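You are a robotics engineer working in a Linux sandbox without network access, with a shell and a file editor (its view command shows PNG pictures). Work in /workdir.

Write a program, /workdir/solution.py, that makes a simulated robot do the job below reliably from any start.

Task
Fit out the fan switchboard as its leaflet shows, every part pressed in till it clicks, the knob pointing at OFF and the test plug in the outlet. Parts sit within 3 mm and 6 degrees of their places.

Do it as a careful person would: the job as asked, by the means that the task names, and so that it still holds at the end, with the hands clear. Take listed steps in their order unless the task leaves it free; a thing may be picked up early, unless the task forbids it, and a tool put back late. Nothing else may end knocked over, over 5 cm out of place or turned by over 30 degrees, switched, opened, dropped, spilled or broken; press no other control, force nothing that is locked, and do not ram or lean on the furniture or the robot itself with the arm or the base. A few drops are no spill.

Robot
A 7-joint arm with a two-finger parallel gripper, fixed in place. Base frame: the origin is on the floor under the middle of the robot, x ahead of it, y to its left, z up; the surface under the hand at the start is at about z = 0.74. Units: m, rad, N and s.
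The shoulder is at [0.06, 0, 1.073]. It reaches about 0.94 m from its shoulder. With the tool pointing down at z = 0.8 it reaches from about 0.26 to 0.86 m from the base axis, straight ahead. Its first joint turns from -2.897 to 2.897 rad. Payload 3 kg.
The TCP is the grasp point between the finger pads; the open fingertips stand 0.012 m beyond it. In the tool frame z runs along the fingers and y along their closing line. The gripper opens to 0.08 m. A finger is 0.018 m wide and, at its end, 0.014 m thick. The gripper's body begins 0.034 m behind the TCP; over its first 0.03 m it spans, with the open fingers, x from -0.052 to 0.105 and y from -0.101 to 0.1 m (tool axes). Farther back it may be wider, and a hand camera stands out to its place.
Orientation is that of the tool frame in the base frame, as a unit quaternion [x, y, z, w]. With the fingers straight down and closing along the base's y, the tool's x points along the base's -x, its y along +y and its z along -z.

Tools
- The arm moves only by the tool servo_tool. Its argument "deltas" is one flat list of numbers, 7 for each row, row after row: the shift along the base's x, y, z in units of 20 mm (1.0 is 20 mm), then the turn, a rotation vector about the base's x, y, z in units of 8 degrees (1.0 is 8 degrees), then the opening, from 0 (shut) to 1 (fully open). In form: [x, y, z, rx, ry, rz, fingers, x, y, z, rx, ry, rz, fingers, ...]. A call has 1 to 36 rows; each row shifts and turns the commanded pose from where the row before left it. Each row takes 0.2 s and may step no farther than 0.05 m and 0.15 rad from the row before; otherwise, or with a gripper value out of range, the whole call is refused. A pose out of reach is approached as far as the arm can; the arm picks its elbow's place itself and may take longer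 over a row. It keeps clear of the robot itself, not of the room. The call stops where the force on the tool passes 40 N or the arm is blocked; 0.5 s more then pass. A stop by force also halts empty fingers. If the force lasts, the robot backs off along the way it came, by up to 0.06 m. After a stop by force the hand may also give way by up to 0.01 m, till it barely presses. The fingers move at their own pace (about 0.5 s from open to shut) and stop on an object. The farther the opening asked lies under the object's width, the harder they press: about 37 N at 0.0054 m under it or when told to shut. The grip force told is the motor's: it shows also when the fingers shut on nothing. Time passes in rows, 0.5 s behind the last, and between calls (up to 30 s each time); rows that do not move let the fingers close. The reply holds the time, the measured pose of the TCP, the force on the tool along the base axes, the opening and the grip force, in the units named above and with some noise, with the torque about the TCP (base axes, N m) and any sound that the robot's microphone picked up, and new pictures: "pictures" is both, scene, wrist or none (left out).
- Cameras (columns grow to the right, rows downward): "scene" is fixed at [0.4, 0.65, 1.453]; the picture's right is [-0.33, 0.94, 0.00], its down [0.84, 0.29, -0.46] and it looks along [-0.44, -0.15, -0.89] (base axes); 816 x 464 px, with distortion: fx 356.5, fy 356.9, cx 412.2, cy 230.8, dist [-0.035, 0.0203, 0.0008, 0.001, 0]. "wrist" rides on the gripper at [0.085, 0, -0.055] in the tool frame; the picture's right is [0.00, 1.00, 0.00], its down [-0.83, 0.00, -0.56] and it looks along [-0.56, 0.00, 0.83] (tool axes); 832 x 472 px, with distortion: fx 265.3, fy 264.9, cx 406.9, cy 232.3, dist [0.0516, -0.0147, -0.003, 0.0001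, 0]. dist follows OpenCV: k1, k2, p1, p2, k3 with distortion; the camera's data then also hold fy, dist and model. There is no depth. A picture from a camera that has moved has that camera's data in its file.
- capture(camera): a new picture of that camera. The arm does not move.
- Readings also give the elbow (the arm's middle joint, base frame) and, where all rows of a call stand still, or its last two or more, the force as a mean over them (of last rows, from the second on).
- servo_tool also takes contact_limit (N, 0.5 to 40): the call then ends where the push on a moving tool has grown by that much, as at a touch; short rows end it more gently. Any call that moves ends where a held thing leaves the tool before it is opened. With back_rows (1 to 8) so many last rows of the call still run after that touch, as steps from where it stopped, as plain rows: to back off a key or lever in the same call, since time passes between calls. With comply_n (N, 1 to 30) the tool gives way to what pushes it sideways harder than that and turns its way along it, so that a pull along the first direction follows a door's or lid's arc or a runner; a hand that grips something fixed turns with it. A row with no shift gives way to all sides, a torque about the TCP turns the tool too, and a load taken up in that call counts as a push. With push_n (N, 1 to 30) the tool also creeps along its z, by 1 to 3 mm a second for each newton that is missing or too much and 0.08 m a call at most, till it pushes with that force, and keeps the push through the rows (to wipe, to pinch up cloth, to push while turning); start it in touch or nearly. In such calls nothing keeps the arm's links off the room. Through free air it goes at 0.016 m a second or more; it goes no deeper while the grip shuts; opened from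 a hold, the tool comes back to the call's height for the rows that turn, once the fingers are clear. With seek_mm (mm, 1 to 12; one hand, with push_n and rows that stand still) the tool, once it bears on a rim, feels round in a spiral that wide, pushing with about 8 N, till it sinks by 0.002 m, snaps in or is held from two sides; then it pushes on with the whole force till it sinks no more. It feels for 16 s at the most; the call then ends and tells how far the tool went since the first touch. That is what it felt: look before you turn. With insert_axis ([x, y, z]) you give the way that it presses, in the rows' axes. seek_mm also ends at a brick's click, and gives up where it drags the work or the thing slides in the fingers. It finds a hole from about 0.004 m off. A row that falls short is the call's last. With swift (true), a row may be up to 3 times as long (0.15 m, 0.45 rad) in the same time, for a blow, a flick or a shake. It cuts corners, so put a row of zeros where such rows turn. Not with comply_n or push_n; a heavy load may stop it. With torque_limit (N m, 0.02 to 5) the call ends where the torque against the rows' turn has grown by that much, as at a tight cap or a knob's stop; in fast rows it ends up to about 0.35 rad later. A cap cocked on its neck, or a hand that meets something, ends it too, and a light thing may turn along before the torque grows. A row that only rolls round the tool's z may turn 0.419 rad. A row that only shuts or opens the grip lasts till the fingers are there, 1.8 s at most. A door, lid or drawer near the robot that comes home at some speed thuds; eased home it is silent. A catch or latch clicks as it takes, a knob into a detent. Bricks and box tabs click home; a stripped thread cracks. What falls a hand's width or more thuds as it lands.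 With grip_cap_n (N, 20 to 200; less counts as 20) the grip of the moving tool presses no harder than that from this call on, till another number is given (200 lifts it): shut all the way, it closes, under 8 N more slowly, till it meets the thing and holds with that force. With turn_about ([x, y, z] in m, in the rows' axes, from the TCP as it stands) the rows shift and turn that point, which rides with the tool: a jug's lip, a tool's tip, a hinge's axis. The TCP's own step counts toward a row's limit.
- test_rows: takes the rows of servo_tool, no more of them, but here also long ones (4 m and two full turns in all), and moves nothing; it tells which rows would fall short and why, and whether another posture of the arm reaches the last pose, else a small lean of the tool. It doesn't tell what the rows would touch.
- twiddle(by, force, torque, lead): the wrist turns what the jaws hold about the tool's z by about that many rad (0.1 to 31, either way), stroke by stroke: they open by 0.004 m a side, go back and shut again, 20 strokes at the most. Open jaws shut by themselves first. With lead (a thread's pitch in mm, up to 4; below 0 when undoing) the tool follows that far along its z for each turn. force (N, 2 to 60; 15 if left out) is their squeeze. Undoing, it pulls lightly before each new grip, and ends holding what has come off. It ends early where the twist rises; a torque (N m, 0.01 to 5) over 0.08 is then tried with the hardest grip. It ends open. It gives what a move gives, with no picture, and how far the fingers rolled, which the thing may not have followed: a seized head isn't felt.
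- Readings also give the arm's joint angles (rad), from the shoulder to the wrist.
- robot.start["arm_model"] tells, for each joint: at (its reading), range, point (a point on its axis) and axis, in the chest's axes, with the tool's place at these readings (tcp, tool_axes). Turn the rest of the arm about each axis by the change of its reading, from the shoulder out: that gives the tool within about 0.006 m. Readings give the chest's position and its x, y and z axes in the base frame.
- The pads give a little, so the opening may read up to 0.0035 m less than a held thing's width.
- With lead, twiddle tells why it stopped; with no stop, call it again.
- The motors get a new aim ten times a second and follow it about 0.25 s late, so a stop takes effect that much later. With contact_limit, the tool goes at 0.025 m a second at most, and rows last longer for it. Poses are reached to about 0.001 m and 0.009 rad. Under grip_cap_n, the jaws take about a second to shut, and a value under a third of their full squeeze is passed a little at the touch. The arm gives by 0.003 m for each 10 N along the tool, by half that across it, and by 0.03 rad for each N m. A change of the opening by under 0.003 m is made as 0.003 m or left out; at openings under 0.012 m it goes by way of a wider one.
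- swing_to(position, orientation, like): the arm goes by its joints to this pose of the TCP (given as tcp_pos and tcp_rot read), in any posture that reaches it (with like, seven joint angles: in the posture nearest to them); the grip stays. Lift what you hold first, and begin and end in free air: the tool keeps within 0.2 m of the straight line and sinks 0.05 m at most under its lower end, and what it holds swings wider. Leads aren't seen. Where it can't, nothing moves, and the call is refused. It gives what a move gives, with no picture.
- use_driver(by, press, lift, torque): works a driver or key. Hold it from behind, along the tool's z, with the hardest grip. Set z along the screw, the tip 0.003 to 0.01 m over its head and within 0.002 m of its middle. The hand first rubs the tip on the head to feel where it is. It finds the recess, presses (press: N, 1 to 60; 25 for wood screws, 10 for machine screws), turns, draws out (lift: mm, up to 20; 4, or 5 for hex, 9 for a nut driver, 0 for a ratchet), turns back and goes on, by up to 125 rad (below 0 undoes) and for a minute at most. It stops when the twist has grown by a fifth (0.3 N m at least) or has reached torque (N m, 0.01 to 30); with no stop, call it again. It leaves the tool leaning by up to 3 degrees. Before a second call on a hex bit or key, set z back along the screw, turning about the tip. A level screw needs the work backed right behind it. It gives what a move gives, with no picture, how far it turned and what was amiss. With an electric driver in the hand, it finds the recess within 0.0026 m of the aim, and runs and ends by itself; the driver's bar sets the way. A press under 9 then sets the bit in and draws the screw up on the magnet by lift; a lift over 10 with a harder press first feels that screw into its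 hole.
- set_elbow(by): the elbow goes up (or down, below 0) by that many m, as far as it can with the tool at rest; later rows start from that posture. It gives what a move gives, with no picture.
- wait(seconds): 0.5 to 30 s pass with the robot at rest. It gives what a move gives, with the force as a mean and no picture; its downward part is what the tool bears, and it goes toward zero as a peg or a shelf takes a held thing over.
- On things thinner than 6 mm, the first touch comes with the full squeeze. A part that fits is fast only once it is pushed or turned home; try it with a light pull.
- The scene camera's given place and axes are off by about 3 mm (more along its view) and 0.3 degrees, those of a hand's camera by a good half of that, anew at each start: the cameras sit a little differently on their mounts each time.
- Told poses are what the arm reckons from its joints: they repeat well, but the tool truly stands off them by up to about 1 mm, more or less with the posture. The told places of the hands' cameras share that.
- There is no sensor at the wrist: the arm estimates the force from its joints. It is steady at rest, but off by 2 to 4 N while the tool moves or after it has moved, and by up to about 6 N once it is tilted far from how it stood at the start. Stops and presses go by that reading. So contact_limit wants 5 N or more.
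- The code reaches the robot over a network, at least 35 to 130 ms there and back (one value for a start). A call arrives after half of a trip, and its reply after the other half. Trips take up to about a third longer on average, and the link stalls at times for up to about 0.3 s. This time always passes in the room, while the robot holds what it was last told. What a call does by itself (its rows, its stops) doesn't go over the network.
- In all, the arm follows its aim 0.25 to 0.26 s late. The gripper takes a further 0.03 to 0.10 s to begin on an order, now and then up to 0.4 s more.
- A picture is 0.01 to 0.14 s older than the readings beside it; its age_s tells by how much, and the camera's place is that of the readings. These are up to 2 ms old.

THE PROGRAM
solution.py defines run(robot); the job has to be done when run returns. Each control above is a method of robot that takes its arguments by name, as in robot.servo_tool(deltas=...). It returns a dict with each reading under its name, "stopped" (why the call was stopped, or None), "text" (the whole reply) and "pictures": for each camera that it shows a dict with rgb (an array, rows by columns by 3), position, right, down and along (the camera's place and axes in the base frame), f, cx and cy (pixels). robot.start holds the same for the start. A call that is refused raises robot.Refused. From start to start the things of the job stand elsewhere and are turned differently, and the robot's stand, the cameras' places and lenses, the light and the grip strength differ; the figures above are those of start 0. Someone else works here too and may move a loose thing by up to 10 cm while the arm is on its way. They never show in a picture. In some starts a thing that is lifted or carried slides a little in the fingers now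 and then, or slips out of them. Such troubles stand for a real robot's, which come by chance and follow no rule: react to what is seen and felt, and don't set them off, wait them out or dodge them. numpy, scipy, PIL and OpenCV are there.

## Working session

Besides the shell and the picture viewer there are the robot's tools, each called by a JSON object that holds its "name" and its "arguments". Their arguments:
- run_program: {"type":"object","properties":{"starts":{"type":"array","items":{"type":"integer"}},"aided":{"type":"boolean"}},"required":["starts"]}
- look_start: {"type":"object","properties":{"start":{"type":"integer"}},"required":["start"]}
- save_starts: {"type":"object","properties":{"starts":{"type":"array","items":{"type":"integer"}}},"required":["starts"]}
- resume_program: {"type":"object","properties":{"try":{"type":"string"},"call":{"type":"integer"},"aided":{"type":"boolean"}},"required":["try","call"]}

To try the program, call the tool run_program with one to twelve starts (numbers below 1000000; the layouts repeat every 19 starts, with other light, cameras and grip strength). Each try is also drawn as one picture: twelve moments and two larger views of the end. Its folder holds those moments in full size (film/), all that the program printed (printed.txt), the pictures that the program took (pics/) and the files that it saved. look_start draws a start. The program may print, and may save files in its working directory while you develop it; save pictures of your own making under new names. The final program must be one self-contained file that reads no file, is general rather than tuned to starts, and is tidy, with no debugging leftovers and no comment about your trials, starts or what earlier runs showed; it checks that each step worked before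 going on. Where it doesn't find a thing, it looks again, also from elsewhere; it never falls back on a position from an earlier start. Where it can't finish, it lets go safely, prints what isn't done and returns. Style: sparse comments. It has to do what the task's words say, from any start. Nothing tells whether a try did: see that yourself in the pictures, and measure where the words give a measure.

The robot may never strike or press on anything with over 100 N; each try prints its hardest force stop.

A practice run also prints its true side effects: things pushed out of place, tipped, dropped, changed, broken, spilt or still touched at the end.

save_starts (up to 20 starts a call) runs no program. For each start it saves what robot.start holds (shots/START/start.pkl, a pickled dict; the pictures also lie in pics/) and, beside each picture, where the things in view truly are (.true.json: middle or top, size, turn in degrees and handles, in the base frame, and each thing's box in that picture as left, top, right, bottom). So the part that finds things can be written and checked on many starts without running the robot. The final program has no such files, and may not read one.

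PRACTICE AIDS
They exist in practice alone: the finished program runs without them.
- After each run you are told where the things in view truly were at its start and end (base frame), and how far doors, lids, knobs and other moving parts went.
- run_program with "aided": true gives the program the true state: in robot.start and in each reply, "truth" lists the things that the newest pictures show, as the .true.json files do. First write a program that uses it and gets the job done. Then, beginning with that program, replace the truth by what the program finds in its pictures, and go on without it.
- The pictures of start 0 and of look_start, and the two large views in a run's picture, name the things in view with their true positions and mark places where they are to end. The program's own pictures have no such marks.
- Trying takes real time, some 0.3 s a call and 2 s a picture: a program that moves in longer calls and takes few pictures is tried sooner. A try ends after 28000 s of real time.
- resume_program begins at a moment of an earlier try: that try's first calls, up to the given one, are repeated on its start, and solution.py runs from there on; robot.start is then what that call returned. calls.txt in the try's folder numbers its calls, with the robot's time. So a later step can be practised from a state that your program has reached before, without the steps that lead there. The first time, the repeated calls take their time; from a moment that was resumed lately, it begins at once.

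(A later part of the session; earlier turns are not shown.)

```bash
cd /workdir && cat src/a_base.py src/b_*.py
```

```text
"""Fits out the fan switchboard: modules, cover frame, speed knob and test plug."""
from dataclasses import dataclass, field
from functools import cached_property
from itertools import product, repeat
from operator import itemgetter

import cv2
import numpy as np
from numpy.linalg import inv, norm
from scipy.ndimage import gaussian_filter, median_filter
from scipy.spatial import ConvexHull
from scipy.spatial.transform import Rotation

MM = 1e-3
DEG = np.pi / 180
X, Y, Z = np.eye(3)
TABLE = 0.74
UPRIGHT = np.cos(30 * DEG)
DOWN = np.diag([-1.0, 1.0, -1.0, 1.0])
HALF_TURN = np.diag([-1.0, -1.0, 1.0, 1.0])


class Trouble(Exception):
    """A step that cannot be finished."""


# ---------------------------------------------------------------- poses

def pose(shift=(0, 0, 0), turn=(0, 0, 0)):
    shift, turn = np.broadcast_arrays(np.asarray(shift, float), np.asarray(turn, float))
    out = np.zeros(shift.shape[:-1] + (4, 4))
    out[..., :3, :3] = Rotation.from_rotvec(turn.reshape(-1, 3).copy()).as_matrix().reshape(
        out[..., :3, :3].shape)
    out[..., :3, 3] = shift
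    out[..., 3, 3] = 1
    return out


def apply(frame, points):
    return points @ frame[:3, :3].T + frame[:3, 3]


def unit(vectors):
    return vectors / np.maximum(norm(vectors, axis=-1, keepdims=True), 1e-12)


def turn_between(start, end):
    return Rotation.from_matrix(end[:3, :3] @ start[:3, :3].T).as_rotvec()


def nudged(frame, shift=(0, 0, 0), turn=(0, 0, 0)):
    """The frame shifted, and turned about its own origin, along the base's axes."""
    return pose(frame[..., :3, 3] + shift, turn) @ pose(-frame[..., :3, 3]) @ frame


def apply_each(frames, points):
    return points @ frames[..., :3, :3].swapaxes(-1, -2) + frames[..., None, :3, 3]


def at_height(frame, height):
    return nudged(frame, Z * (height - frame[2, 3]))


def hand_pose(place, heading, pitch=0.0):
    """Fingers down and the camera facing the heading; a pitch below 0 looks more steeply."""
    return pose(place, Z * heading) @ pose(turn=-Y * pitch) @ DOWN


# ---------------------------------------------------------------- shapes (sizes in mm)

MAT, BLACK, GREY, WHITE, RED, ORANGE, YELLOW = range(7)


def box(width, depth, x=0, y=0):
    return np.array([[1, 1], [-1, 1], [-1, -1], [1, -1]]) * [width / 2, depth / 2] + [x, y]


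def disc(size, x=0, y=0):
    angles = np.linspace(0, 2 * np.pi, 12 if size < 10 else 24, endpoint=False)
    return np.c_[np.cos(angles), np.sin(angles)] * size / 2 + [x, y]


def wrapped(*outlines):
    points = np.vstack(outlines)
    return points[ConvexHull(points).vertices]


def raised(points, height):
    return np.c_[points, np.full(len(points), height)] * MM


def side_normals(outline):
    along = unit(np.roll(outline, -1, 0) - outline)
    return np.c_[along[:, 1], -along[:, 0], np.zeros(len(outline))]


def within(outline, points):
    normals = side_normals(outline)[:, :2]
    return (points @ normals.T < (normals * outline).sum(1)).all(1)


def spaced(low, high, step):
    count = max(1, round((high - low) / step))
    return low + (high - low) * (np.arange(count) + 0.5) / count


def grid(*axes):
    return np.stack(np.meshgrid(*axes, indexing="ij"), -1)


def filling(outline, step):
    low, high = outline.min(0), outline.max(0)
    points = grid(spaced(low[0], high[0], step), spaced(low[1], high[1], step)).reshape(-1, 2)
    return points[within(outline, points)]


@dataclass(eq=False)
class Shape:
    """Upright prisms (outline, bottom, top, colour) with flat marks (outline, height, tone)."""
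    solids: list
    marks: list = field(default_factory=list)
    face: tuple = None
    turns: int = 1
    taper: float = 0.0

    def joined(self, other, shift):
        x, y, z = shift / MM
        return Shape(self.solids + [(o + [x, y], low + z, top + z, colour)
                                    for o, low, top, colour in other.solids],
                     self.marks + [(o + [x, y], at + z, tone) for o, at, tone in other.marks])

    @cached_property
    def blocks(self):
        return [np.vstack([raised(o, low), raised(o, top)]) for o, low, top, _ in self.solids]

    @cached_property
    def corners(self):
        return np.vstack(self.blocks)

    @cached_property
    def middle(self):
        return (self.corners.min(0) + self.corners.max(0)) / 2

    @cached_property
    def radius(self):
        return norm(self.corners - self.middle, axis=1).max()

    @cached_property
    def planes(self):
        normals, offsets = [], []
        for outline, low, top, _ in self.solids:
            sides = side_normals(outline)
            normals.append(np.vstack([sides, Z, -Z]))
            offsets.append(np.r_[(sides[:, :2] * outline).sum(1), top, -low] * MM)
        firsts = np.cumsum([0] + [len(n) for n in normals[:-1]])
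        return np.vstack(normals), np.concatenate(offsets), firsts

    def apart(self, place, other):
        return norm(apply(place - other, self.corners), axis=1).max()

    def holds(self, points):
        normals, offsets, firsts = self.planes
        return (np.maximum.reduceat(points @ normals.T - offsets, firsts, 1) < 0).any(1)

    def hides(self, points, eye):
        normals, offsets, firsts = self.planes
        rate = (eye - points) @ normals.T
        reach = (offsets - 0.1 * MM - points @ normals.T) / np.where(rate == 0, 1e-12, rate)
        enter = np.maximum.reduceat(np.where(rate < 0, reach, 0), firsts, 1)
        leave = np.minimum.reduceat(np.where(rate >= 0, reach, 1), firsts, 1)
        return (np.maximum(enter, 0) < np.minimum(leave, 1)).any(1)

    @cached_property
    def edges(self):
        """Points on the edges, their directions and the normals of the two faces."""
        lines = []
        for outline, low, top, _ in self.solids:
            sides, under, over = side_normals(outline), raised(outline, low), raised(outline, top)
            lines += zip(over, np.roll(over, -1, 0), sides, repeat(Z))
            lines += zip(under, np.roll(under, -1, 0), sides, repeat(-Z))
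            lines += zip(under, over, sides, np.roll(sides, 1, 0))
        for outline, height, tone in self.marks:
            if tone < 0:
                ring = raised(outline, height)
                lines += zip(ring, np.roll(ring, -1, 0), repeat(Z), repeat(Z))
        step = 1.5 * MM + self.radius / 60
        rows = np.array([[a + unit(b - a) * at, unit(b - a), first, second]
                         for a, b, first, second in lines for at in spaced(0, norm(b - a), step)])
        beside = [self.holds(rows[:, 0] + (rows[:, i] - rows[:, 5 - i] / 2) * 0.2 * MM)
                  for i in (2, 3)]
        upright = rows[:, 1, 2] != 0
        return rows[~np.where(upright, beside[0] | beside[1], beside[0])].transpose(1, 0, 2)

    @cached_property
    def skin(self):
        """Points spread evenly over the faces, with their normals and colours."""
        rows = []
        step = 2.5 * MM + self.radius / 12
        for outline, low, top, colour in self.solids:
            for height, normal in ((top, Z), (low, -Z)):
                rows += [[*p, *normal, colour] for p in raised(filling(outline, step / MM), height)]
            along = np.roll(outline, -1, 0) - outline
            marks = np.r_[0, np.cumsum(norm(along, axis=1))]
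            for at in spaced(0, marks[-1], step / MM):
                i = np.searchsorted(marks, at) - 1
                x, y = (outline[i] + unit(along[i]) * (at - marks[i])) * MM
                rows += [[x, y, z, *side_normals(outline)[i], colour]
                         for z in spaced(low * MM, top * MM, step)]
        rows = np.array(rows)
        rows = rows[~self.holds(rows[:, :3] + rows[:, 3:6] * 0.3 * MM)]
        return rows[:, :3], rows[:, 3:6], rows[:, 6].astype(int)

    @cached_property
    def pattern(self):
        """A grid over the marked face, which points lie on it, and their tones at each turn."""
        outline, height = self.face
        steps = spaced(outline.min(), outline.max(), 0.8)
        points = grid(steps, steps, [height]).reshape(-1, 3)
        on_face = within(outline, points[:, :2])
        turns = pose(turn=Z * np.linspace(0, 2 * np.pi, self.turns, endpoint=False)[:, None])
        tones = [sum(tone * within(mark, turned[:, :2]) for mark, _, tone in self.marks)
                 for turned in apply_each(inv(turns), points[on_face])]
        return points.reshape(len(steps), -1, 3) * MM, on_face, turns, np.array(tones, float)


def module(width, colour, *extras, **details):
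    head, body = (box(width, 45), 17.8, 29, colour), (box(width - 2.2, 40), 0, 17.8, BLACK)
    return Shape([head, body, *extras], **details)


BAYS = ((-78.25, 19.5), (-56.25, 20), (-33.75, 20), (0, 42.5), (33.75, 20), (68.25, 41.5))
HOLES = ((7.5, 0, 13), (5.5, -9.5, -9), (5.5, 9.5, -9))
FIGURES = [box(13, 5, 0, 17.3)] + [box(4.5, 7, x, y) for x in (-15.8, 15.8) for y in (-11, 11)]

BOARD = Shape([(box(231, 91.5), -1, 0, GREY), (box(234.5, 94.5), -22, -1, WHITE),
               (box(234.5, 94.5), -32, -22, BLACK), (box(270.5, 113), -39.5, -32, YELLOW)],
              [(box(width, 41, x), 0, -1) for x, width in BAYS])
BOARD_WALLS = Shape([(outline, -32, 0, WHITE) for side in (-1, 1) for outline in
                     (box(234, 26, 0, side * 34), box(26, 42, side * 104))])
FUSE = module(21.4, BLACK, (disc(14.4), 29, 36.3, BLACK))
LAMP = module(21.4, RED, (box(15, 30), 29, 31, RED))
SWITCH = module(21.6, WHITE, (box(18, 36), 29, 32.5, WHITE))
REGULATOR = module(44.2, GREY, (disc(6), 29, 39, GREY), face=(box(41, 41), 29), turns=4,
                   marks=[(outline, 29, 1) for outline in FIGURES])
OUTLET = module(44.5, WHITE, face=(box(38, 38), 29), turns=4,
                marks=[(disc(*hole), 29, -1) for hole in HOLES])
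FRAME = Shape([(outline, 0, 9, YELLOW) for side in (-1, 1) for outline in
               (box(235, 24.15, 0, side * 35.425), box(26.75, 46.7, side * 104.125))])
KNOB = Shape([(disc(24), 0, 16.5, WHITE)], [(box(2.2, 9, 0, 5.7), 17.9, -1)],
             face=(disc(21), 17.9), turns=180)
KNOB_FROM_BELOW = Shape(KNOB.solids, [(disc(7), 16.5, -1)], face=(disc(21), 16.5))
PLUG = Shape([(wrapped(*(disc(16, *at) for at in ((11, -12), (-11, -12), (5, 12), (-5, 12)))),
               17, 43, ORANGE), *((disc(size - 1, x, y), 1, 17, YELLOW) for size, x, y in HOLES)],
             [(disc(6, x, -8), 43.5, -1) for x in (-9, 0, 9)], face=(disc(27), 43.5), turns=24,
             taper=14 * DEG)


def finger_blocks(gap):
    """The corners of each finger's pad and link, in the tool's frame."""
    pad = [(y, z) for y in (0, 14) for z in (-6, 12)]
    link = [(8, -6), (14, -6), (13, -22), (27, -22), (13, -40), (27, -40)]
    return [np.array([(x, side * (y + gap / 2 / MM), z) for y, z in profile for x in (-9.5, 9.5)])
            * MM for profile in (pad, link) for side in (-1, 1)]
```

```bash
cd /workdir && cat src/c_*.py
```

```text
# ---------------------------------------------------------------- vision

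# Ranges of hue in degrees, of strength and of lightness beside the mat, for each colour.
COLOURS = {MAT: ((112, 190), (0.12, 0.5), (-1.1, 9)),
           BLACK: ((-999, 999), (-1, 0.25), (-9, -0.35)),
           GREY: ((-999, 999), (-1, 0.15), (-0.85, 0.45)),
           WHITE: ((-999, 999), (-1, 0.15), (-0.1, 9)),
           RED: ((-20, 22), (0.18, 9), (-9, 9)),
           ORANGE: ((18, 65), (0.25, 9), (-9, 9)),
           YELLOW: ((50, 102), (0.1, 0.8), (-1.2, 9))}
CHANCE = np.random.default_rng(0)


def between(values, limits, softness):
    low, high = limits
    return np.clip(np.minimum(values - low, high - values) / softness + 0.5, 0, 1)


def round_brush(radius):
    return cv2.getStructuringElement(cv2.MORPH_ELLIPSE, (2 * radius + 1,) * 2)


def sample(image, pixels, method=cv2.INTER_LINEAR):
    pixels = pixels.astype(np.float32)
    return cv2.remap(image, pixels[..., 0], pixels[..., 1], method, borderMode=cv2.BORDER_REPLICATE)


class View:
    """A picture of the hand's camera with the distortion taken out."""

    def __init__(self, picture, tool, opening, mount):
        self.told = pose(picture["position"], Rotation.from_matrix(
            np.column_stack([picture[k] for k in ("right", "down", "along")])).as_rotvec())
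        self.tool, self.mount = tool, mount
        self.lens = np.array([[picture["f"], 0, picture["cx"]],
                              [0, picture.get("fy", picture["f"]), picture["cy"]], [0, 0, 1]])
        rgb = np.asarray(picture["rgb"], np.float32)
        self.size = np.array(rgb.shape[1::-1])
        source = np.dstack(cv2.initUndistortRectifyMap(
            self.lens, np.array(picture.get("dist", [0.0] * 5)), None, self.lens,
            tuple(self.size), cv2.CV_32FC1))
        self.rgb = sample(rgb, source, cv2.INTER_CUBIC).clip(0, 255)
        self.tones = cv2.GaussianBlur(100 * np.log(self.rgb + 40), (0, 0), 0.5)
        self.inside = ((source > 3) & (source < self.size - 4)).all(-1)
        self.inside[-32:] = False
        self.fingers = [apply(tool, block) for block in finger_blocks(opening)]

    @property
    def camera(self):
        return self.told @ self.mount

    @property
    def eye(self):
        return self.camera[:3, 3]

    def pixels(self, seen):
        return (seen / np.maximum(seen[..., 2:], 1e-3)) @ self.lens[:2].T

    def project(self, points):
        return self.pixels(apply(inv(self.camera), points))

    def cover(self, blocks, margin):
        mask = np.zeros(self.inside.shape, np.uint8)
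        for block in blocks:
            outline = self.project(block).clip(-2000, 3000).round().astype(np.int32)
            cv2.fillConvexPoly(mask, cv2.convexHull(outline), 1)
        return cv2.dilate(mask, np.ones((2 * margin + 1,) * 2)) > 0

    @cached_property
    def usable(self):
        usable = self.inside & ~self.cover(self.fingers, 3 if self.mount[:3, 3].any() else 8)
        usable[[0, -1]] = usable[:, [0, -1]] = False
        return usable

    @cached_property
    def colours(self):
        """How well each pixel suits each colour. The green mat sets the white balance."""
        red, green, blue = cv2.split(np.log(cv2.GaussianBlur(self.rgb, (0, 0), 0.8) + 6))
        tints = np.dstack([red - green, blue - green, (red + green + blue) / 3])
        some = tints[self.usable][::11]
        greenness = np.minimum(-some[:, 0], 0.05 - some[:, 1])
        mat = np.median(some[greenness >= np.percentile(greenness, 94)], 0)
        for _ in range(3):
            mat = np.median(some[norm(some[:, :2] - mat[:2], axis=1) < 0.08], 0)
        warm, cool, lightness = cv2.split(tints - mat - np.float32([0.21, 0.13, 0]))
        hue = (np.arctan2(-cool, warm) / DEG + 90) % 360 - 90
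        strength = np.hypot(warm, cool)
        shares = np.dstack([between(hue, hues, 14) * between(strength, strengths, 0.08)
                            * between(lightness, lights, 0.6)
                            for hues, strengths, lights in COLOURS.values()])
        shares[..., 1:] -= shares[..., :1]
        return shares * self.usable[..., None]

    def cells(self, pixels):
        cells = (pixels + 0.5).clip(0, self.size - 1).astype(int)
        return cells[..., 1], cells[..., 0]

    def shows(self, points):
        return self.usable[self.cells(self.project(points))]

    def nearest_edges(self, pixels, across, reach):
        """How far across each point the best edge lies, and how sure it is."""
        steps = np.arange(-reach - 1, reach + 1.01, 0.25)
        line = pixels[:, None] + steps[:, None] * across[:, None]
        along = (across[:, ::-1] * [-1.3, 1.3])[:, None]
        profile = sum(sample(self.tones, line + k * along, cv2.INTER_CUBIC) for k in (-1, 0, 1)) / 3
        slope = norm(profile[:, 4:] - profile[:, :-4], axis=2)
        before, here, after, steps = slope[:, :-2], slope[:, 1:-1], slope[:, 2:], steps[3:-3]
        merit = ((here >= before) & (here > after)) * np.sqrt(here) * np.exp(
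            -0.5 * (steps / (0.6 * reach)) ** 2)
        best = np.arange(len(merit)), merit.argmax(1)
        bend = np.minimum((before - 2 * here + after)[best], -1e-6)
        offset = steps[best[1]] + 0.25 * np.clip((before - after)[best] / bend / 2, -0.5, 0.5)
        return offset, (merit[best] > 0) * np.clip((here[best] - 2) / 10, 0, 1)


def visible_edges(shape, place, view, others):
    points, along, first, second = shape.edges
    eye = apply(inv(place), view.eye)
    sight = unit(eye - points)
    facing, other_facing = (sight * first).sum(1), (sight * second).sum(1)
    rounded = ((first * second).sum(1) > 0.8) & (along[:, 2] != 0)
    seen = np.where(rounded, facing * other_facing < 0, np.maximum(facing, other_facing) > 0)
    seen &= view.shows(apply(place, points))
    for thing, where in [(shape, place), *others]:
        seen[seen] = ~thing.hides(apply(inv(where) @ place, points[seen]),
                                  apply(inv(where), view.eye))
    return points[seen], along[seen]


def match_edges(shape, views, model, spread, others=(), reaches=(4, 3, 2, 1.5, 1.2)):
    """Finds the amounts for which model(amounts), a place and a camera mount, fits the edges.

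    Also tells what share of the edges in view were found."""
    amounts, agreement = np.zeros(len(spread)), 0.0
    for reach in reaches:
        probes = np.vstack([0 * spread, np.diag(spread) / 100])
        placings = [model(amounts + probe) for probe in probes]
        misses, slopes, weights = [], [], []
        for view in views:
            points, along = visible_edges(shape, placings[0][0], view, others)
            if not len(points):
                continue
            frames = [inv(view.told @ mount) @ place for place, mount in placings]
            pixels = np.array([view.pixels(apply(frame, points)) for frame in frames])
            along = unit(view.pixels(apply(frames[0], points + along * 1e-4)) - pixels[0])
            across = along[:, ::-1] * [-1, 1]
            miss, weight = view.nearest_edges(pixels[0], across, reach)
            misses.append(miss)
            weights.append(weight)
            slopes.append(100 * ((pixels[1:] - pixels[0]) * across).sum(2).T)
        if sum(map(len, misses)) < 15:
            return amounts, 0.0
        miss, slope, sure = map(np.concatenate, (misses, slopes, weights))
        step = np.zeros(len(spread))
        for _ in range(5):
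            weighted = slope.T * sure / (1 + ((miss - slope @ step) / (0.3 * reach)) ** 2)
            step = np.linalg.solve(weighted @ slope + np.eye(len(step)),
                                   weighted @ miss - amounts / spread)
        amounts = amounts + step * spread
        agreement = np.mean((sure > 0.2) & (np.abs(miss - slope @ step) < 0.6))
    return amounts, agreement


def leeway(shift, turn):
    return np.r_[np.broadcast_to(shift, 3) * MM, np.broadcast_to(turn, 3) * DEG]


def displaced(place, amounts, about):
    return about @ pose(amounts[..., :3], amounts[..., 3:]) @ inv(about) @ place


def fit(shape, place, views, spread, others=(), tool=None, **options):
    """The place, within about that spread, at which the shape's edges fit the views.

    The spread is along the base's axes, or along those of the tool that holds the shape."""
    about = pose(apply(place, shape.middle)) if tool is None else tool
    amounts, agreement = match_edges(
        shape, views, lambda a: (displaced(place, a, about), views[0].mount), spread, others,
        **options)
    return displaced(place, amounts, about), agreement


def seen_at(shape, places, points, view):
    """For each place: the line of sight in the shape's frame, and the pixels of its points."""
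    frames = (inv(view.camera) @ places)[:, :3]
    sight = np.einsum("ni,nij->nj", unit(frames @ np.r_[shape.middle, 1]), frames[..., :3])
    image = np.float32(view.lens @ frames) @ np.float32(np.c_[points, np.ones(len(points))].T)
    return sight, (image[:, :2] / np.maximum(image[:, 2:], 1e-3)).transpose(0, 2, 1)


def colour_match(shape, places, views, every=1):
    """For each place: how much of the shape's skin shows its colour, and how much is in view."""
    points, normals, colours = (part[::every] for part in shape.skin)
    match, area = np.zeros((2, len(places)))
    for view in views:
        sight, pixels = seen_at(shape, places, points, view)
        facing, cells = np.maximum(-sight @ normals.T, 0), view.cells(pixels)
        match += (facing * view.colours[(*cells, colours)]).sum(1)
        area += (facing * view.usable[cells]).sum(1)
    return match, area


def by_colour(shape, views, every=1):
    return lambda places: colour_match(shape, places, views, every)[0]


def strange_edges(view, things):
    """The edges that those things don't account for, as complex numbers of twice their angle."""
    grey = cv2.GaussianBlur(view.tones.mean(2), (0, 0), 0.6)
    along = 1j * cv2.Sobel(grey, -1, 1, 0) - cv2.Sobel(grey, -1, 0, 1)
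    known = np.zeros(grey.shape, np.uint8)
    for shape, place in things:
        known[view.cells(view.project(apply(place, visible_edges(shape, place, view, ())[0])))] = 1
    strange = view.usable & (cv2.dilate(known, round_brush(2)) == 0)
    return gaussian_filter(strange * along ** 2 / (np.abs(along) ** 2 + 200), 2)


def by_edges(shape, views, things=()):
    """A measure of how well the shape suits the strange edges. The first thing is the board."""
    points, along, first, second = shape.edges[:, ::3]
    sharp = (first * second).sum(1) < 0.8
    pictures = [strange_edges(view, things) for view in views]

    def measure(places):
        match = 0.2 * by_colour(shape, views, 3)(places)
        outside = True
        if things:
            on_board = apply_each(inv(things[0][1]) @ places, points)
            beside = (np.abs(on_board[..., :2]) > BOARD.corners[0, :2]).any(2)
            outside = beside | (on_board[..., 2] > 0)
        for view, picture in zip(views, pictures):
            sight, pixels = seen_at(shape, places, points, view)
            one, other = sight @ first.T < 0, sight @ second.T < 0
            way = (seen_at(shape, places, points + along * MM, view)[1] - pixels) @ [1, 1j]
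            suits = (picture[view.cells(pixels)] * way.conj() / (way + 1e-9)).real
            match += (suits * (outside & np.where(sharp, one | other, one ^ other))).sum(1)
        return match
    return measure


def colour_around(shape, middles, views):
    """How much the shape's main colour goes on outside it."""
    ring = raised(disc(2.3 * shape.radius / MM), 0)
    total, count = 0, 1e-6
    for view in views:
        cells = view.cells(view.pixels(apply(inv(view.camera), middles)[:, None] + ring))
        total = total + view.colours[(*cells, shape.solids[0][3])].clip(0).sum(1)
        count = count + view.usable[cells].sum(1)
    return total / count


def jolted(shape, places, amounts, tool):
    pivots = pose(places[:, :3] @ np.r_[shape.middle, 1])[:, None] if tool is None else tool
    return displaced(places[:, None], amounts, pivots)


def climb(shape, places, measure, spread, tool=None, brood=20):
    """Moves each place by trial to where the measure is higher."""
    for shrink in 0.72 ** np.arange(6):
        amounts = CHANCE.normal(size=(len(places), brood, 6)) * spread * shrink
        amounts *= CHANCE.random(amounts.shape) < 0.6
        amounts[:, 0] = 0
        trials = jolted(shape, places, amounts, tool)
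        best = measure(trials.reshape(-1, 4, 4)).reshape(-1, brood).argmax(1)
        places = trials[np.arange(len(places)), best]
    return places


def best_around(shape, places, measure, spread, tool, count):
    amounts = CHANCE.normal(size=(len(places), 400, 6)) * spread
    places = jolted(shape, np.array(places), amounts, tool).reshape(-1, 4, 4)
    places = climb(shape, places[np.argsort(-measure(places))[:12]], measure, spread / 3, tool)
    return distinct(places[np.argsort(-measure(places))],
                    lambda a, b: shape.apart(a, b) < 1.5 * MM, count)


def read_marks(shape, place, views, others=()):
    """The place turned about its z to suit the marks on its face, and how well they suit."""
    points, on_face, turns, tones = shape.pattern
    marked = apply(place, points.reshape(-1, 3)[on_face])
    likeness, weights = np.zeros(shape.turns), 1e-6
    for view in views:
        seen = view.shows(marked)
        for thing, where in [(shape, place), *others]:
            seen &= ~thing.hides(apply(inv(where), marked), apply(inv(where), view.eye))
        sight = view.eye - marked.mean(0)
        if seen.mean() > 0.8 and unit(sight) @ place[:3, 2] > 0.25:
            green = sample(view.tones[..., 1], view.project(apply(place, points)))
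            green.flat[~on_face] = np.median(green.flat[on_face])
            detail = (green - median_filter(green, 17)).flat[on_face][seen]
            limit = np.percentile(np.abs(detail), 95)
            weight = sight @ place[:3, 2] / norm(sight) ** 3
            expected = unit(tones[:, seen] - tones[:, seen].mean(1, keepdims=True))
            likeness += weight * expected @ unit(detail.clip(-limit, limit))
            weights += weight
    return place @ turns[likeness.argmax()], likeness.max() / weights


def read_knob(place, views, others):
    """The knob's place, turned over if its pointer and its hole show at the wrong ends."""
    ways = place, place @ pose(2 * KNOB.middle, X * np.pi)
    turned, pointer = zip(*(read_marks(KNOB, way, views, others) for way in ways))
    hole = [read_marks(KNOB_FROM_BELOW, way, views, others)[1] for way in ways[::-1]]
    marks = np.maximum(pointer, hole)
    best = int(marks[1] > max(marks[0], 0.35))
    return (turned if ways[best][2, 2] > UPRIGHT else ways)[best], marks[best]


def along_pointer(place, view):
    """The knob's place, turned a little so that its y runs along the red pointer."""
    points = raised(filling(box(8, 13, 0, 5), 0.25), KNOB.face[1])
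    redness = sample(view.tones, view.project(apply(place, points))[None])[0] @ [1, -1.5, 0.5]
    redness -= np.median(redness)
    weights = np.clip(redness / (np.percentile(redness, 93) + 1e-6) - 0.4, 1e-9, 0.2)
    (xx, xy), (_, yy) = np.cov(points[:, :2].T, aweights=weights)
    return place @ pose(turn=Z * np.arctan2(-2 * xy, yy - xx) / 2)


def end_dividers(board, views):
    """How clearly a divider shows near each end of the empty board; only the fuse's end has one."""
    across = np.add.outer([-67.5, 67.5], [-3.5, 0, 3.5]).ravel()
    points = apply(board, grid(across, spaced(-15, 15, 2), [0])[:, :, 0] * MM)
    ridges = np.zeros(2)
    for view in views:
        green = sample(view.tones[..., 1], view.project(points)).reshape(2, 3, -1)
        seen = view.shows(points).reshape(2, 3, -1).all(1)
        ridges += ((green[:, 1] - np.maximum(green[:, 0], green[:, 2])) * seen).mean(1)
    return ridges


@dataclass
class Sighting:
    place: np.ndarray
    edges: float
    colour: float
    marks: float

    @property
    def merit(self):
        return self.edges + self.colour + 0.4 * (self.marks - 0.3) * (self.marks != 0)


def settle(shape, place, views, spread, others=(), tool=None):
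    """Fits the shape from a nearby place and tells how well it suits."""
    place, _ = fit(shape, place, views, spread, others, tool)
    marks = 0.0
    if tool is None and shape is KNOB:
        place, marks = read_knob(place, views, others)
    elif tool is None and shape.face:
        place, marks = read_marks(shape, place, views, others)
    place, edges = fit(shape, place, views, spread / 2, others, tool, reaches=(2, 1.5, 1.2))
    if shape is KNOB and marks > 0.4 and place[2, 2] > UPRIGHT:
        place = along_pointer(place, views[0])
    match, area = colour_match(shape, place[None], views)
    in_view = sum(view.shows(apply(place, shape.corners)).mean() for view in views)
    colour = max(match[0], 0) / (area[0] + 3) * min(4 * in_view / len(views), 1)
    return Sighting(place, edges, colour, marks)


def track(shape, places, views, likely, possible, others=(), tool=None):
    """Finds the shape again, within the likely spread of the first place if it can.

    A later place has to suit better, and one within the possible spread clearly better."""
    def judged(start, spread, doubt):
        sighting = settle(shape, start, views, spread, others, tool)
        explained = sighting.edges * len(visible_edges(shape, sighting.place, views[0], others)[0])
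        sunk = max(TABLE - 3 * MM - apply(sighting.place, shape.corners)[:, 2].min(), 0)
        worth = sighting.merit - 0.4 * sighting.colour + 0.25 * np.log1p(explained)
        return worth - doubt - sunk / (5 * MM), sighting

    edges, colour = by_edges(shape, views), by_colour(shape, views)
    near = [*places, *best_around(shape, places[:1], edges, likely, tool, 1)]
    options = [judged(start, likely, 0.04 * rank) for rank, start in enumerate(near)]
    best = max(options, key=itemgetter(0))[1]
    for _ in range(3):
        far = [best.place, *best_around(shape, [*places, best.place], edges, possible, tool, 3),
               *climb(shape, np.array([places[0], *[best.place] * 2]), colour, possible, tool)]
        options += [judged(start, possible, 0.15) for start in far]
        best = max(options, key=itemgetter(0))[1]
        if best.edges > 0.7:
            break
    return best


def best_views(views, points, count):
    def worth(view):
        sight = view.eye - points.mean(0)
        return view.shows(points).mean() ** 2 * sight[2] / norm(sight) ** 2
    return sorted(views, key=worth, reverse=True)[:count]


def distinct(items, same, count):
    kept = []
    for item in items:
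        if len(kept) < count and not any(same(item, other) for other in kept):
            kept.append(item)
    return kept


def ways_up(shape):
    """The turns that put each side down on which the shape may lie; upright comes first."""
    sides = pose(turn=np.array([0 * X, X, -X, Y, -Y, 2 * X]) * np.pi / 2)
    sides[3:5] = sides[3:5] @ pose(turn=np.array([-Z, Z]) * shape.taper)
    return sides[:1] if shape.radius > 0.1 else sides


def set_on(shape, turns, spots):
    """Places with those turns at which the shape stands on the spots."""
    places = turns.copy()
    places[:, :3, 3] = spots - turns[:, :3, :3] @ shape.middle * [1, 1, 0]
    places[:, 2, 3] -= (turns[:, 2, :3] @ shape.corners.T).min(1)
    return places


def strewn(shape, spots):
    sides = ways_up(shape)
    turns = pose(turn=Z * CHANCE.uniform(0, 2 * np.pi, (len(spots), 1)))
    return set_on(shape, turns @ sides[CHANCE.integers(-8, len(sides), len(spots)).clip(0)], spots)


def likely_spots(shape, spots, views, count):
    places = strewn(shape, spots)
    picks = np.arange(len(spots))
    for apart, keep in ((0.012, 50), (min(1.3 * shape.radius, 0.05), count)):
        if len(picks) < len(spots):
            places[picks] = climb(shape, places[picks], by_colour(shape, views, 4),
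                                  leeway([6, 6, 0], [0, 0, 20]))
        middles = places[:, :3] @ np.r_[shape.middle, 1]
        match, area = colour_match(shape, places[picks], views, every=4)
        promise = match / (area + area.max() / 5) - colour_around(shape, middles[picks], views)
        order = np.argsort(-promise)[:500]
        picks = distinct(picks[order[promise[order] > promise.max() - 0.45]],
                         lambda i, j: norm(middles[i] - middles[j]) < apart, keep)
        picks = np.array(picks)
    return np.c_[middles[picks, :2], spots[picks, 2]]


def flat_turns(shape):
    turns = pose(turn=Z * np.arange(12)[:, None] * 30 * DEG)
    return (turns[:, None] @ ways_up(shape)).reshape(-1, 4, 4)


def search(shape, spots, views, others=(), tries=4):
    """Looks for the shape on any of the spots, any way up; the best sightings come first."""
    step = leeway([4, 4, 2], [5, 5, 12] if len(ways_up(shape)) > 1 else [0, 0, 12])
    found = []
    for spot in likely_spots(shape, spots, views, tries):
        near = best_views(views, spot + shape.corners - shape.middle * [1, 1, 0], 4)
        starts = set_on(shape, flat_turns(shape), spot)
        starts = climb(shape, starts, by_colour(shape, near, 3), step)
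        match = colour_match(shape, starts, near)[0]
        starts = starts[np.argsort(-match - 0.1 * np.abs(match) * (starts[:, 2, 2] > 0.9))[:12]]
        rough = [fit(shape, start, near[:3], leeway(3, 6), reaches=(6, 4, 2.5, 1.5))
                 for start in starts]
        rough.sort(key=lambda pair: -pair[1] - 0.1 * pair[0][2, 2])
        found += [settle(shape, start, near, leeway(3, 6), others) for start, _ in rough[:3]]
    return sorted(found, key=lambda sighting: -sighting.merit)


def search_by_edges(shape, spots, views, things):
    """Looks for a shape that has fallen on those spots: it may lie aslant, or dark on dark."""
    spots = CHANCE.choice(spots, 30000)
    measure = by_edges(shape, best_views(views, spots[:200], 5), things)
    flat, tilts = strewn(shape, spots), pose(turn=CHANCE.normal(size=spots.shape) * [0.6, 0.6, 0])
    places = np.vstack([flat, set_on(shape, tilts @ flat, spots)])
    match = np.concatenate([measure(some) for some in np.split(places, 40)])
    places = climb(shape, places[np.argsort(-match)[:200]], measure, leeway(3, 10))
    places = distinct(places[np.argsort(-measure(places))],
                      lambda a, b: norm((a - b)[:, 2:] * [0.01, 1]) < 4 * MM, 12)
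    return [settle(shape, place, best_views(views, apply(place, shape.corners), 4), leeway(3, 6),
                   things) for place in places if place[2, 2] > 0 or shape is not FRAME]
```

```bash
cd /workdir && cat src/d_*.py src/e_*.py src/f_*.py
```

```text
# ---------------------------------------------------------------- arm

STIFFNESS = 3000.0
FIRM = 29.0
SHOULDER = np.array([0.06, 0, 1.073])
UPPER_ARM, FOREARM, FOREARM_BEND = 0.327, 0.393, 12 * DEG
HIGH = 1.05


def swing_from_upright(tool):
    axis = np.cross(-Z, tool[..., :3, 2])
    return unit(axis) * lean(tool)[..., None]


def lean(tool):
    return np.arccos(np.clip(-tool[..., 2, 2], -1, 1))


def wrist_places(tools):
    along = tools[:, :3, 2]
    inward = (SHOULDER - tools[:, :3, 3]) * [1, 1, 0]
    inward = unit(inward - along * (inward * along).sum(1, keepdims=True))
    return tools[:, :3, 3] - 0.21 * along + 0.088 * inward


def wrist_bends(tools):
    """How far the hand is bent inward from the forearm, with the elbow up."""
    reach = wrist_places(tools) - SHOULDER
    length = norm(reach, axis=1)
    cosine = (length ** 2 + FOREARM ** 2 - UPPER_ARM ** 2) / (2 * length * FOREARM)
    forearm = np.arccos(-reach[:, 2] / length) - np.arccos(cosine.clip(-1, 1)) - FOREARM_BEND
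    return forearm - np.arctan2((tools[:, :2, 2] * unit(reach[:, :2])).sum(1), -tools[:, 2, 2])


def wrist_middle(tool):
    return np.arctan2(tool[..., 1, 3], tool[..., 0, 3]) + 42 * DEG


def wrist_turn(tool):
    """How far the wrist is turned from the middle of its range."""
    ahead = -(pose(turn=-swing_from_upright(tool)) @ tool)[..., :2, 0]
    heading = np.arctan2(ahead[..., 1], ahead[..., 0])
    return (heading - wrist_middle(tool) + np.pi) % (2 * np.pi) - np.pi


def way_between(start, end, step=0.035, twist=0.14):
    """The heading turns the way that the wrist's range allows, while the lean changes directly."""
    first, last = (wrist_middle(tool) + wrist_turn(tool) for tool in (start, end))
    tilt, last_tilt = swing_from_upright(start), swing_from_upright(end)
    shift, turn = end[:3, 3] - start[:3, 3], turn_between(start, end)
    direct = norm(turn) < 0.1
    angle = norm(turn) if direct else abs(last - first) + norm(last_tilt - tilt)
    count = int(max(1, np.ceil(norm(shift) / step), np.ceil(angle / twist)))
    shares = np.arange(1, count + 1)[:, None] / count
    if direct:
        return nudged(start, shift * shares, turn * shares)
    return (pose(start[:3, 3] + shift * shares, tilt + (last_tilt - tilt) * shares)
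            @ pose(turn=Z * (first + (last - first) * shares)) @ DOWN)


def way_through(stops, **steps):
    """Poses from the first stop to the last; each stop comes twice, so as not to be cut off."""
    way = [stops[0]]
    for stop in stops[1:]:
        if not np.allclose(way[-1], stop, atol=1e-5):
            way += [*way_between(way[-1], stop, **steps), stop]
    return np.array(way[:-1] if len(way) > 1 else way * 2)


class Arm:
    """The arm counts a part as clicked from its click until it is heard to pop out."""

    def __init__(self, robot):
        self.robot = robot
        self.state = robot.start
        self.gap = self.opening
        self.clicked = self.cramped = False

    @property
    def tool(self):
        return pose(self.state["tcp_pos"], Rotation.from_quat(self.state["tcp_rot"]).as_rotvec())

    @property
    def opening(self):
        return self.state["opening"]

    @property
    def push(self):
        return self.state["ft_force"][2]

    def rows(self, way):
        return [float(value) for start, end in zip(way, way[1:]) for value in (
            *(end[:3, 3] - start[:3, 3]) / 0.02, *turn_between(start, end) / (8 * DEG),
            min(self.gap / 0.08, 1))]

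    def follow(self, way, **options):
        """Runs through the poses and tells whether nothing stopped it."""
        for first in range(0, len(way) - 1, 36):
            self.state = self.robot.servo_tool(deltas=self.rows(way[first:first + 37]), **options)
            heard = "".join(line for line in self.state["text"].splitlines()
                            if line.startswith("heard"))
            clicked = self.clicked or "snap" in heard or "click" in heard
            self.clicked = clicked and "pop" not in heard
            if self.state["stopped"]:
                self.cramped |= "blocked" in self.state["stopped"]
                return False
        return True

    def move(self, *stops, step=0.035, **options):
        return self.follow(way_through([self.tool, *stops], step=step), **options)

    def shift(self, by, **options):
        return self.move(nudged(self.tool, by), **options)

    def stay(self, **options):
        return self.follow([self.tool] * 3, **options)

    def push_until_click(self):
        """Pushes down step by step, firmly at most, and eases off again."""
        for _ in range(14):
            if self.clicked or self.push > FIRM or not self.shift(-Z * 2.5 * MM):
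                break
        if self.push > 3:
            self.shift(Z * self.push / STIFFNESS)

    def set_gap(self, gap):
        self.gap = gap
        self.follow([self.tool] * 2)

    def reaches(self, *stops):
        way = [self.tool]
        for stop in stops:
            way += list(way_between(way[-1], stop, step=0.4, twist=0.7))
        return "fall short" not in self.robot.test_rows(deltas=self.rows(way))["text"]

    def is_twisted(self):
        joints = self.state["joint angles"]
        return abs(joints[2]) > 1.5 or abs(joints[4]) > 1.7

    def untwist(self):
        """Rises high over the bench and takes a plain posture there."""
        bearing = np.arctan2(self.tool[1, 3], self.tool[0, 3])
        outward = np.array([np.cos(bearing), np.sin(bearing), 0])
        high = hand_pose(0.45 * outward + Z * HIGH, bearing)
        if self.reaches(at_height(self.tool, HIGH - 0.1), high):
            self.move(at_height(self.tool, HIGH - 0.1), high)
        else:
            raising = pose(SHOULDER, np.cross(outward, Z) * np.arange(0, 0.31, 0.05)[:, None])
            self.follow(raising @ pose(-SHOULDER) @ self.tool)
        self.state = self.robot.swing_to(
            position=high[:3, 3].tolist(), like=[float(bearing), -0.4, 0, 2.4, 0, 1.1, 0],
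            orientation=Rotation.from_matrix(high[:3, :3]).as_quat().tolist())
        self.cramped = False


# ---------------------------------------------------------------- parts

GRIP = np.dtype([("tool", float, (4, 4)), ("point", float, 3), ("width", float), ("give", float),
                 ("gap", float), ("cost", float), ("seats", bool)])


def grips_round(point, heading, width, depths, seats=False, cost=0.0, give=4,
                pitches=range(0, 360, 15)):
    """Grips from all round a closing line, with the tips going those depths beyond the point."""
    point = np.array(point) * MM
    return [(hand_pose(point, (heading + side) * DEG, pitch * DEG) @ pose(Z * (depth - 12) * MM),
             point, width * MM, give * MM, (width + slack) * MM,
             cost + 0.12 * (depths[0] - depth) + 0.05 * (13 - slack), seats and pitch == 0)
            for side, pitch, depth, slack in product((0, 180), pitches, depths, (13, 7))]


def grips_by_corners(size):
    """Shallow grips on any end or corner of a block, for when little of it stands out."""
    grips = []
    for across, angle in product((X, -X, Y, -Y, Z, -Z), np.arange(0, 360, 15) * DEG):
        along = Rotation.from_rotvec(across * angle).apply(np.roll(across, 1))
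        point = (Z * size / 2 - np.clip(30 * along, 7 - size / 2, size / 2 - 7)) * MM
        tool = pose(point - 8 * MM * along)
        tool[:3, :3] = np.c_[np.cross(across, along), across, along]
        width = abs(across @ size) * MM
        grips.append((tool, point, width, 4 * MM, width + 14 * MM, 2.0, False))
    return grips


def makeshift_grips(part):
    """Grips from above at any heading; they may meet two corners, and so turn the part."""
    middle = apply(part.place, part.shape.middle)
    corners, grips = apply(part.place, part.shape.corners) - middle, []
    for heading in range(0, 180, 15):
        width = 2 * np.abs(corners @ pose(turn=Z * heading * DEG)[:3, 1]).max() / MM
        grips += grips_round(middle / MM, heading, width, (3, -4), give=width - 12,
                             pitches=range(-45, 46, 15))
    grips = np.array(grips, GRIP).view(np.recarray)
    grips.tool, grips.point = inv(part.place) @ grips.tool, part.shape.middle
    grips.cost[grips.gap > 0.08] = np.inf
    return grips


@dataclass(eq=False)
class Part:
    """The seat is in the board's frame; the part first meets the board a stroke above it.

    It can be pressed at the points (x, y, z, finger gap), rights itself from its tilt and
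    may be left turned by its play."""
    name: str
    shape: Shape
    seat: np.ndarray
    stroke: float
    grips: np.ndarray
    press_points: list
    reversible: bool = False
    tilt: float = 18 * DEG
    play: float = 6 * DEG
    place: np.ndarray = None
    tried_poses: list = field(default_factory=list)
    offered: bool = False
    presses: int = 0
    surveys: int = 0
    home: bool = False

    def likenesses(self, place):
        count = 36 if self.shape is KNOB and place[2, 2] < UPRIGHT else 1 + self.reversible
        return place @ pose(turn=Z * 2 * np.pi / count * np.arange(count)[:, None])

    def seen_from(self, goal):
        return max(inv(goal) @ self.likenesses(self.place), key=lambda offset: offset[0, 0])

    def misfit(self, goal):
        """The sideways shift, the rise of the highest corner and the turn against that place."""
        offset = self.seen_from(goal)
        moves = apply(offset, self.shape.corners) - self.shape.corners
        return (norm(moves.mean(0)[:2]), moves[:, 2].max(),
                norm(Rotation.from_matrix(offset[:3, :3]).as_rotvec()))


def parts_in_order():
    def part(name, shape, x, z, stroke, grips, press_points, **details):
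        return Part(name, shape, pose(np.array([x, 0, z]) * MM), stroke * MM,
                    np.array(grips, GRIP).view(np.recarray), np.array(press_points) * MM, **details)

    def module_part(name, shape, x):
        width = np.ptp(shape.corners[:, 0]) / MM
        grips = (grips_round((0, 0, 25), 0, 45, (4,), seats=True)
                 + grips_round((0, 0, 25), 0, 45, (-1,), cost=0.6)
                 + grips_round((0, 0, 25), 90, width, (4, -1))
                 + grips_round((0, 0, 8), 0, 40, (4,), cost=0.6, pitches=range(90, 271, 30))
                 + grips_by_corners(np.array([width - 1, 43, 30.5])))
        return part(name, shape, x, -18, 18, grips, [(0, 0, 29, 38)], reversible=width < 30)

    frame_grips = grips_round((104.1, 0, 7), 90, 26.75, (2.5,), seats=True)
    for x, y in product((0, -60, 60), (-35.4, 35.4)):
        frame_grips += grips_round((x, y, 7), 0, 24.15, (2.5,), seats=x == 0, cost=abs(x) / 100)
    knob_grips = (grips_round((0, 0, 10), 90, 24, (4, 0), seats=True)
                  + grips_round((0, 0, 6), 90, 24, (2, -1), cost=0.4))
    for aside in (-80, -60, -40, -20, 20, 40, 60, 80):
        knob_grips += grips_round((0, 0, 10), 90 + aside, 24, (4, 0), seats=True,
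                                  cost=abs(aside) / 300, pitches=(-30, -15, 0, 15, 30))
    plug_grips = (grips_round((0, 0, 30), 0, 40, (9, 3), seats=True)
                  + grips_round((0, -10, 30), 90, 38, (9, 3)))
    for z in (24, 30, 36):
        plug_grips += (grips_round((0, 0, z), 0, 40, (3,), cost=1.0) * (z != 30)
                       + grips_round((0, -7, z), 90, 38, (3,), cost=0.8 + abs(z - 30) / 10))
    return [module_part("fuse", FUSE, -78.75),
            module_part("lamp", LAMP, -56.25),
            module_part("first switch", SWITCH, -33.75),
            module_part("second switch", SWITCH, 33.75),
            module_part("regulator", REGULATOR, 0),
            module_part("outlet", OUTLET, 67.5),
            part("cover frame", FRAME, 0, 0, 11, frame_grips,
                 [(x, 0, 9, 60) for x in (0, -70, 70)], reversible=True),
            part("knob", KNOB, 0, 11, 10, knob_grips, [(0, 0, 17, 0)], play=3 * DEG),
            part("test plug", PLUG, 67.5, -6, 17, plug_grips, [(0, 0, 43, 0)], tilt=9 * DEG)]


# ---------------------------------------------------------------- the bench

CELL = 2 * MM
CELL_X, CELL_Y = np.arange(-0.42, 0.46, CELL), np.arange(-0.40, 0.46, CELL)
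MARGINS = np.float32([-12, -8, -4, 0, 2, 4, 6, 8, 10, 14, 20]) * MM
LEAFLET_SLOPE = 2.0


def cell_of(points):
    return (np.rint((points[..., :2] - [CELL_X[0], CELL_Y[0]]) / CELL).astype(np.int32)
            .clip(0, [len(CELL_X) - 1, len(CELL_Y) - 1]))


def distance_to(cells):
    return cv2.distanceTransform(np.uint8(~cells), cv2.DIST_L2, 5) * CELL


def hand_lumps():
    """Lumps (x, y, z, half size, side on which it moves with the opening) that fill the hand."""
    finger = [(x, y, 12) for x in (-9, -3, 3, 9) for y in (0, 5, 10, 14)]
    finger += [(x, y, z) for x in (-9, 0, 9) for y, z in ((0, 3), (14, 3), (14, -6), (21, -14),
                                                          (27, -22))]
    body = [(x, y, -40) for x in np.linspace(-46, 46, 8) for y in np.linspace(-95, 95, 15)]
    body += [(x, y, z) for x in (-46, 46) for y in np.linspace(-95, 95, 7) for z in (-60, -85)]
    camera = [(x, y, z) for x in (60, 73, 86, 99) for y in (-24, -8, 8, 24) for z in (-47, -75)]
    moving = [(x * MM, side * y * MM, z * MM, 0, side) for x, y, z in finger for side in (-1, 1)]
    return np.array(moving + [(*np.multiply(point, MM), 8 * MM, 0) for point in body + camera])


HAND = hand_lumps()


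class Relief:
    """Heights over the bench, for telling how much room a point has, or how much it lacks."""

    def __init__(self, frame, heights):
        self.to_bench = inv(frame)
        self.widened = np.dstack([(cv2.dilate if margin > 0 else cv2.erode)(
            np.float32(heights), round_brush(round(abs(margin) / CELL))) for margin in MARGINS])

    def room(self, points):
        points = apply(self.to_bench, points)
        cells = cell_of(points)
        above = np.float32(points[..., 2:]) - self.widened[cells[..., 0], cells[..., 1]]
        return np.minimum(above, MARGINS).max(-1)

    def hand_room(self, tools, gaps):
        fingers = (tools[:, :3, 1] * np.reshape(gaps, (-1, 1)) / 2)[:, None] * HAND[:, 4:]
        room = (self.room(apply_each(tools, HAND[:, :3]) + fingers) - HAND[:, 3]).min(1)
        under_wrist = wrist_places(tools)[:, None] + raised(np.vstack([disc(9), disc(110)]), -65)
        return np.minimum(room, self.room(under_wrist).min(1))


class Bench:
    """Where things are. Its frame lies on the mat under the board, with y away from the robot."""

    def __init__(self, board, parts):
        self.board, self.parts = board, parts
        self.frame = board @ pose(Z * BOARD.corners[:, 2].min(),
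                                  Z * np.pi * (board[:3, 1] @ board[:3, 3] < 0))
        self.floor = apply(self.frame, grid(CELL_X, CELL_Y, [0.0])[:, :, 0])
        self.mat = self.bare = np.ones(self.floor.shape[:2], bool)
        self.leaflets, self.clutter = np.zeros((2, *self.mat.shape))

    @property
    def assembly(self):
        shape = BOARD
        for part in self.parts:
            if part.home:
                shape = shape.joined(part.shape, part.seat[:3, 3])
        return shape

    def seat(self, part):
        return self.board @ part.seat

    def things(self, but=None):
        return [(self.assembly, self.board)] + [
            (part.shape, part.place) for part in self.parts
            if part is not but and not part.home and part.place is not None]

    def heights(self, things):
        heights = np.zeros(self.mat.shape, np.float32)
        blocks = [apply(inv(self.frame) @ place, block) for shape, place in things
                  for block in shape.blocks]
        for block in sorted(blocks, key=lambda block: block[:, 2].max()):
            cv2.fillConvexPoly(heights, cv2.convexHull(cell_of(block)[:, ::-1].copy()),
                               block[:, 2].max())
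        return heights

    def reliefs(self, but=None):
        """What is known to be in the way, and that together with what only may be."""
        known = np.maximum(self.heights(self.things(but)), self.leaflets)
        return Relief(self.frame, known), Relief(self.frame, np.maximum(known, self.clutter))

    def outline_mat(self, views):
        green = sum(view.colours[(*view.cells(view.project(self.floor)), MAT)] > 0.5
                    for view in views)
        green = cv2.morphologyEx(np.uint8(green > 0), cv2.MORPH_OPEN, np.ones((5, 5)))
        self.bare = green > 0
        self.mat = cv2.fillConvexPoly(0 * green, cv2.convexHull(cv2.findNonZero(green)), 1) > 0

    def map_the_rest(self, views):
        """Finds the leaflets and other things by where they hide the mat."""
        things = self.things()
        levels = np.arange(0, 40, 6) * MM
        points = self.floor + Z * levels[:, None, None, None]
        green, strange = np.zeros((2, *points.shape[:-1]), int)
        for view in views:
            cells = view.cells(view.project(points))
            mat = view.colours[..., MAT] > 0.5
            known = view.cover([apply(place, block) for shape, place in things
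                                for block in shape.blocks], 3)
            green += mat[cells]
            strange += (view.usable & ~mat & ~known)[cells]
        filled = np.cumprod((green == 0) & (strange >= 2), axis=0).sum(0)
        clutter = cv2.morphologyEx(np.float32(filled * 5.5 * MM), cv2.MORPH_OPEN, np.ones((3, 3)))
        self.clutter = np.where(self.mat, clutter, (0.35 * distance_to(self.mat)).clip(0, 0.04))

        bare = np.uint8((green[0] > strange[0]) | (self.heights(things) > 0))
        _, patches, sizes, _ = cv2.connectedComponentsWithStats(
            cv2.morphologyEx(bare, cv2.MORPH_OPEN, np.ones((3, 3))))
        bare = patches == 1 + sizes[1:, cv2.CC_STAT_AREA].argmax()
        ends = np.where(bare, CELL_Y, -1).max(1)
        seen = (ends > 0.1) & (bare.sum(1) * CELL > 0.2)
        foot = np.interp(CELL_X, CELL_X[seen], median_filter(ends[seen], 75))
        self.leaflets = (LEAFLET_SLOPE * (CELL_Y - foot[:, None] + 3 * MM)).clip(0, 0.27)
        self.leaflets[:3] = np.maximum(self.leaflets[:3], 0.15)

    def spots(self):
        """Where loose parts may stand: on hidden patches of the mat, on all of it, or anywhere."""
        heights = self.heights(self.things()[:1])
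        tops = self.floor + Z * heights[..., None]
        mat = self.mat & (heights < 0.03)
        patches = mat & ~self.bare & (distance_to(self.bare) < 0.03)
        return [tops[::step, ::step][cells[::step, ::step]]
                for cells, step in ((patches, 2), (mat, 3), (distance_to(self.mat) < 0.09, 3))]

    def spots_on_board(self):
        heights = self.heights(self.things()[:1])
        bays = grid(spaced(-80, 80, 2), spaced(-12, 12, 2), [-22, -20, -14, -7]).reshape(-1, 3)
        return np.vstack([(self.floor + Z * heights[..., None])[heights > 0.03],
                          apply(self.board, bays * MM)])

    def free_spots(self, part, count):
        room = distance_to(self.heights(self.things(part)) + self.leaflets + self.clutter > 0)
        awkward = (0.3 * (abs(norm(self.floor[..., :2], axis=-1) - 0.53) - 0.12).clip(0)
                   + 0.3 * (CELL_Y - 0.08).clip(0)
                   + 0.03 * norm(self.floor - self.frame[:3, 3], axis=-1))
        merit = (room.clip(0, part.shape.radius + 0.03) - awkward)[::2, ::2].ravel()
        spots = self.floor[::2, ::2].reshape(-1, 3)[np.argsort(-merit)[:3000]]
        return distinct(spots, lambda a, b: norm(a - b) < 0.06, count)
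```

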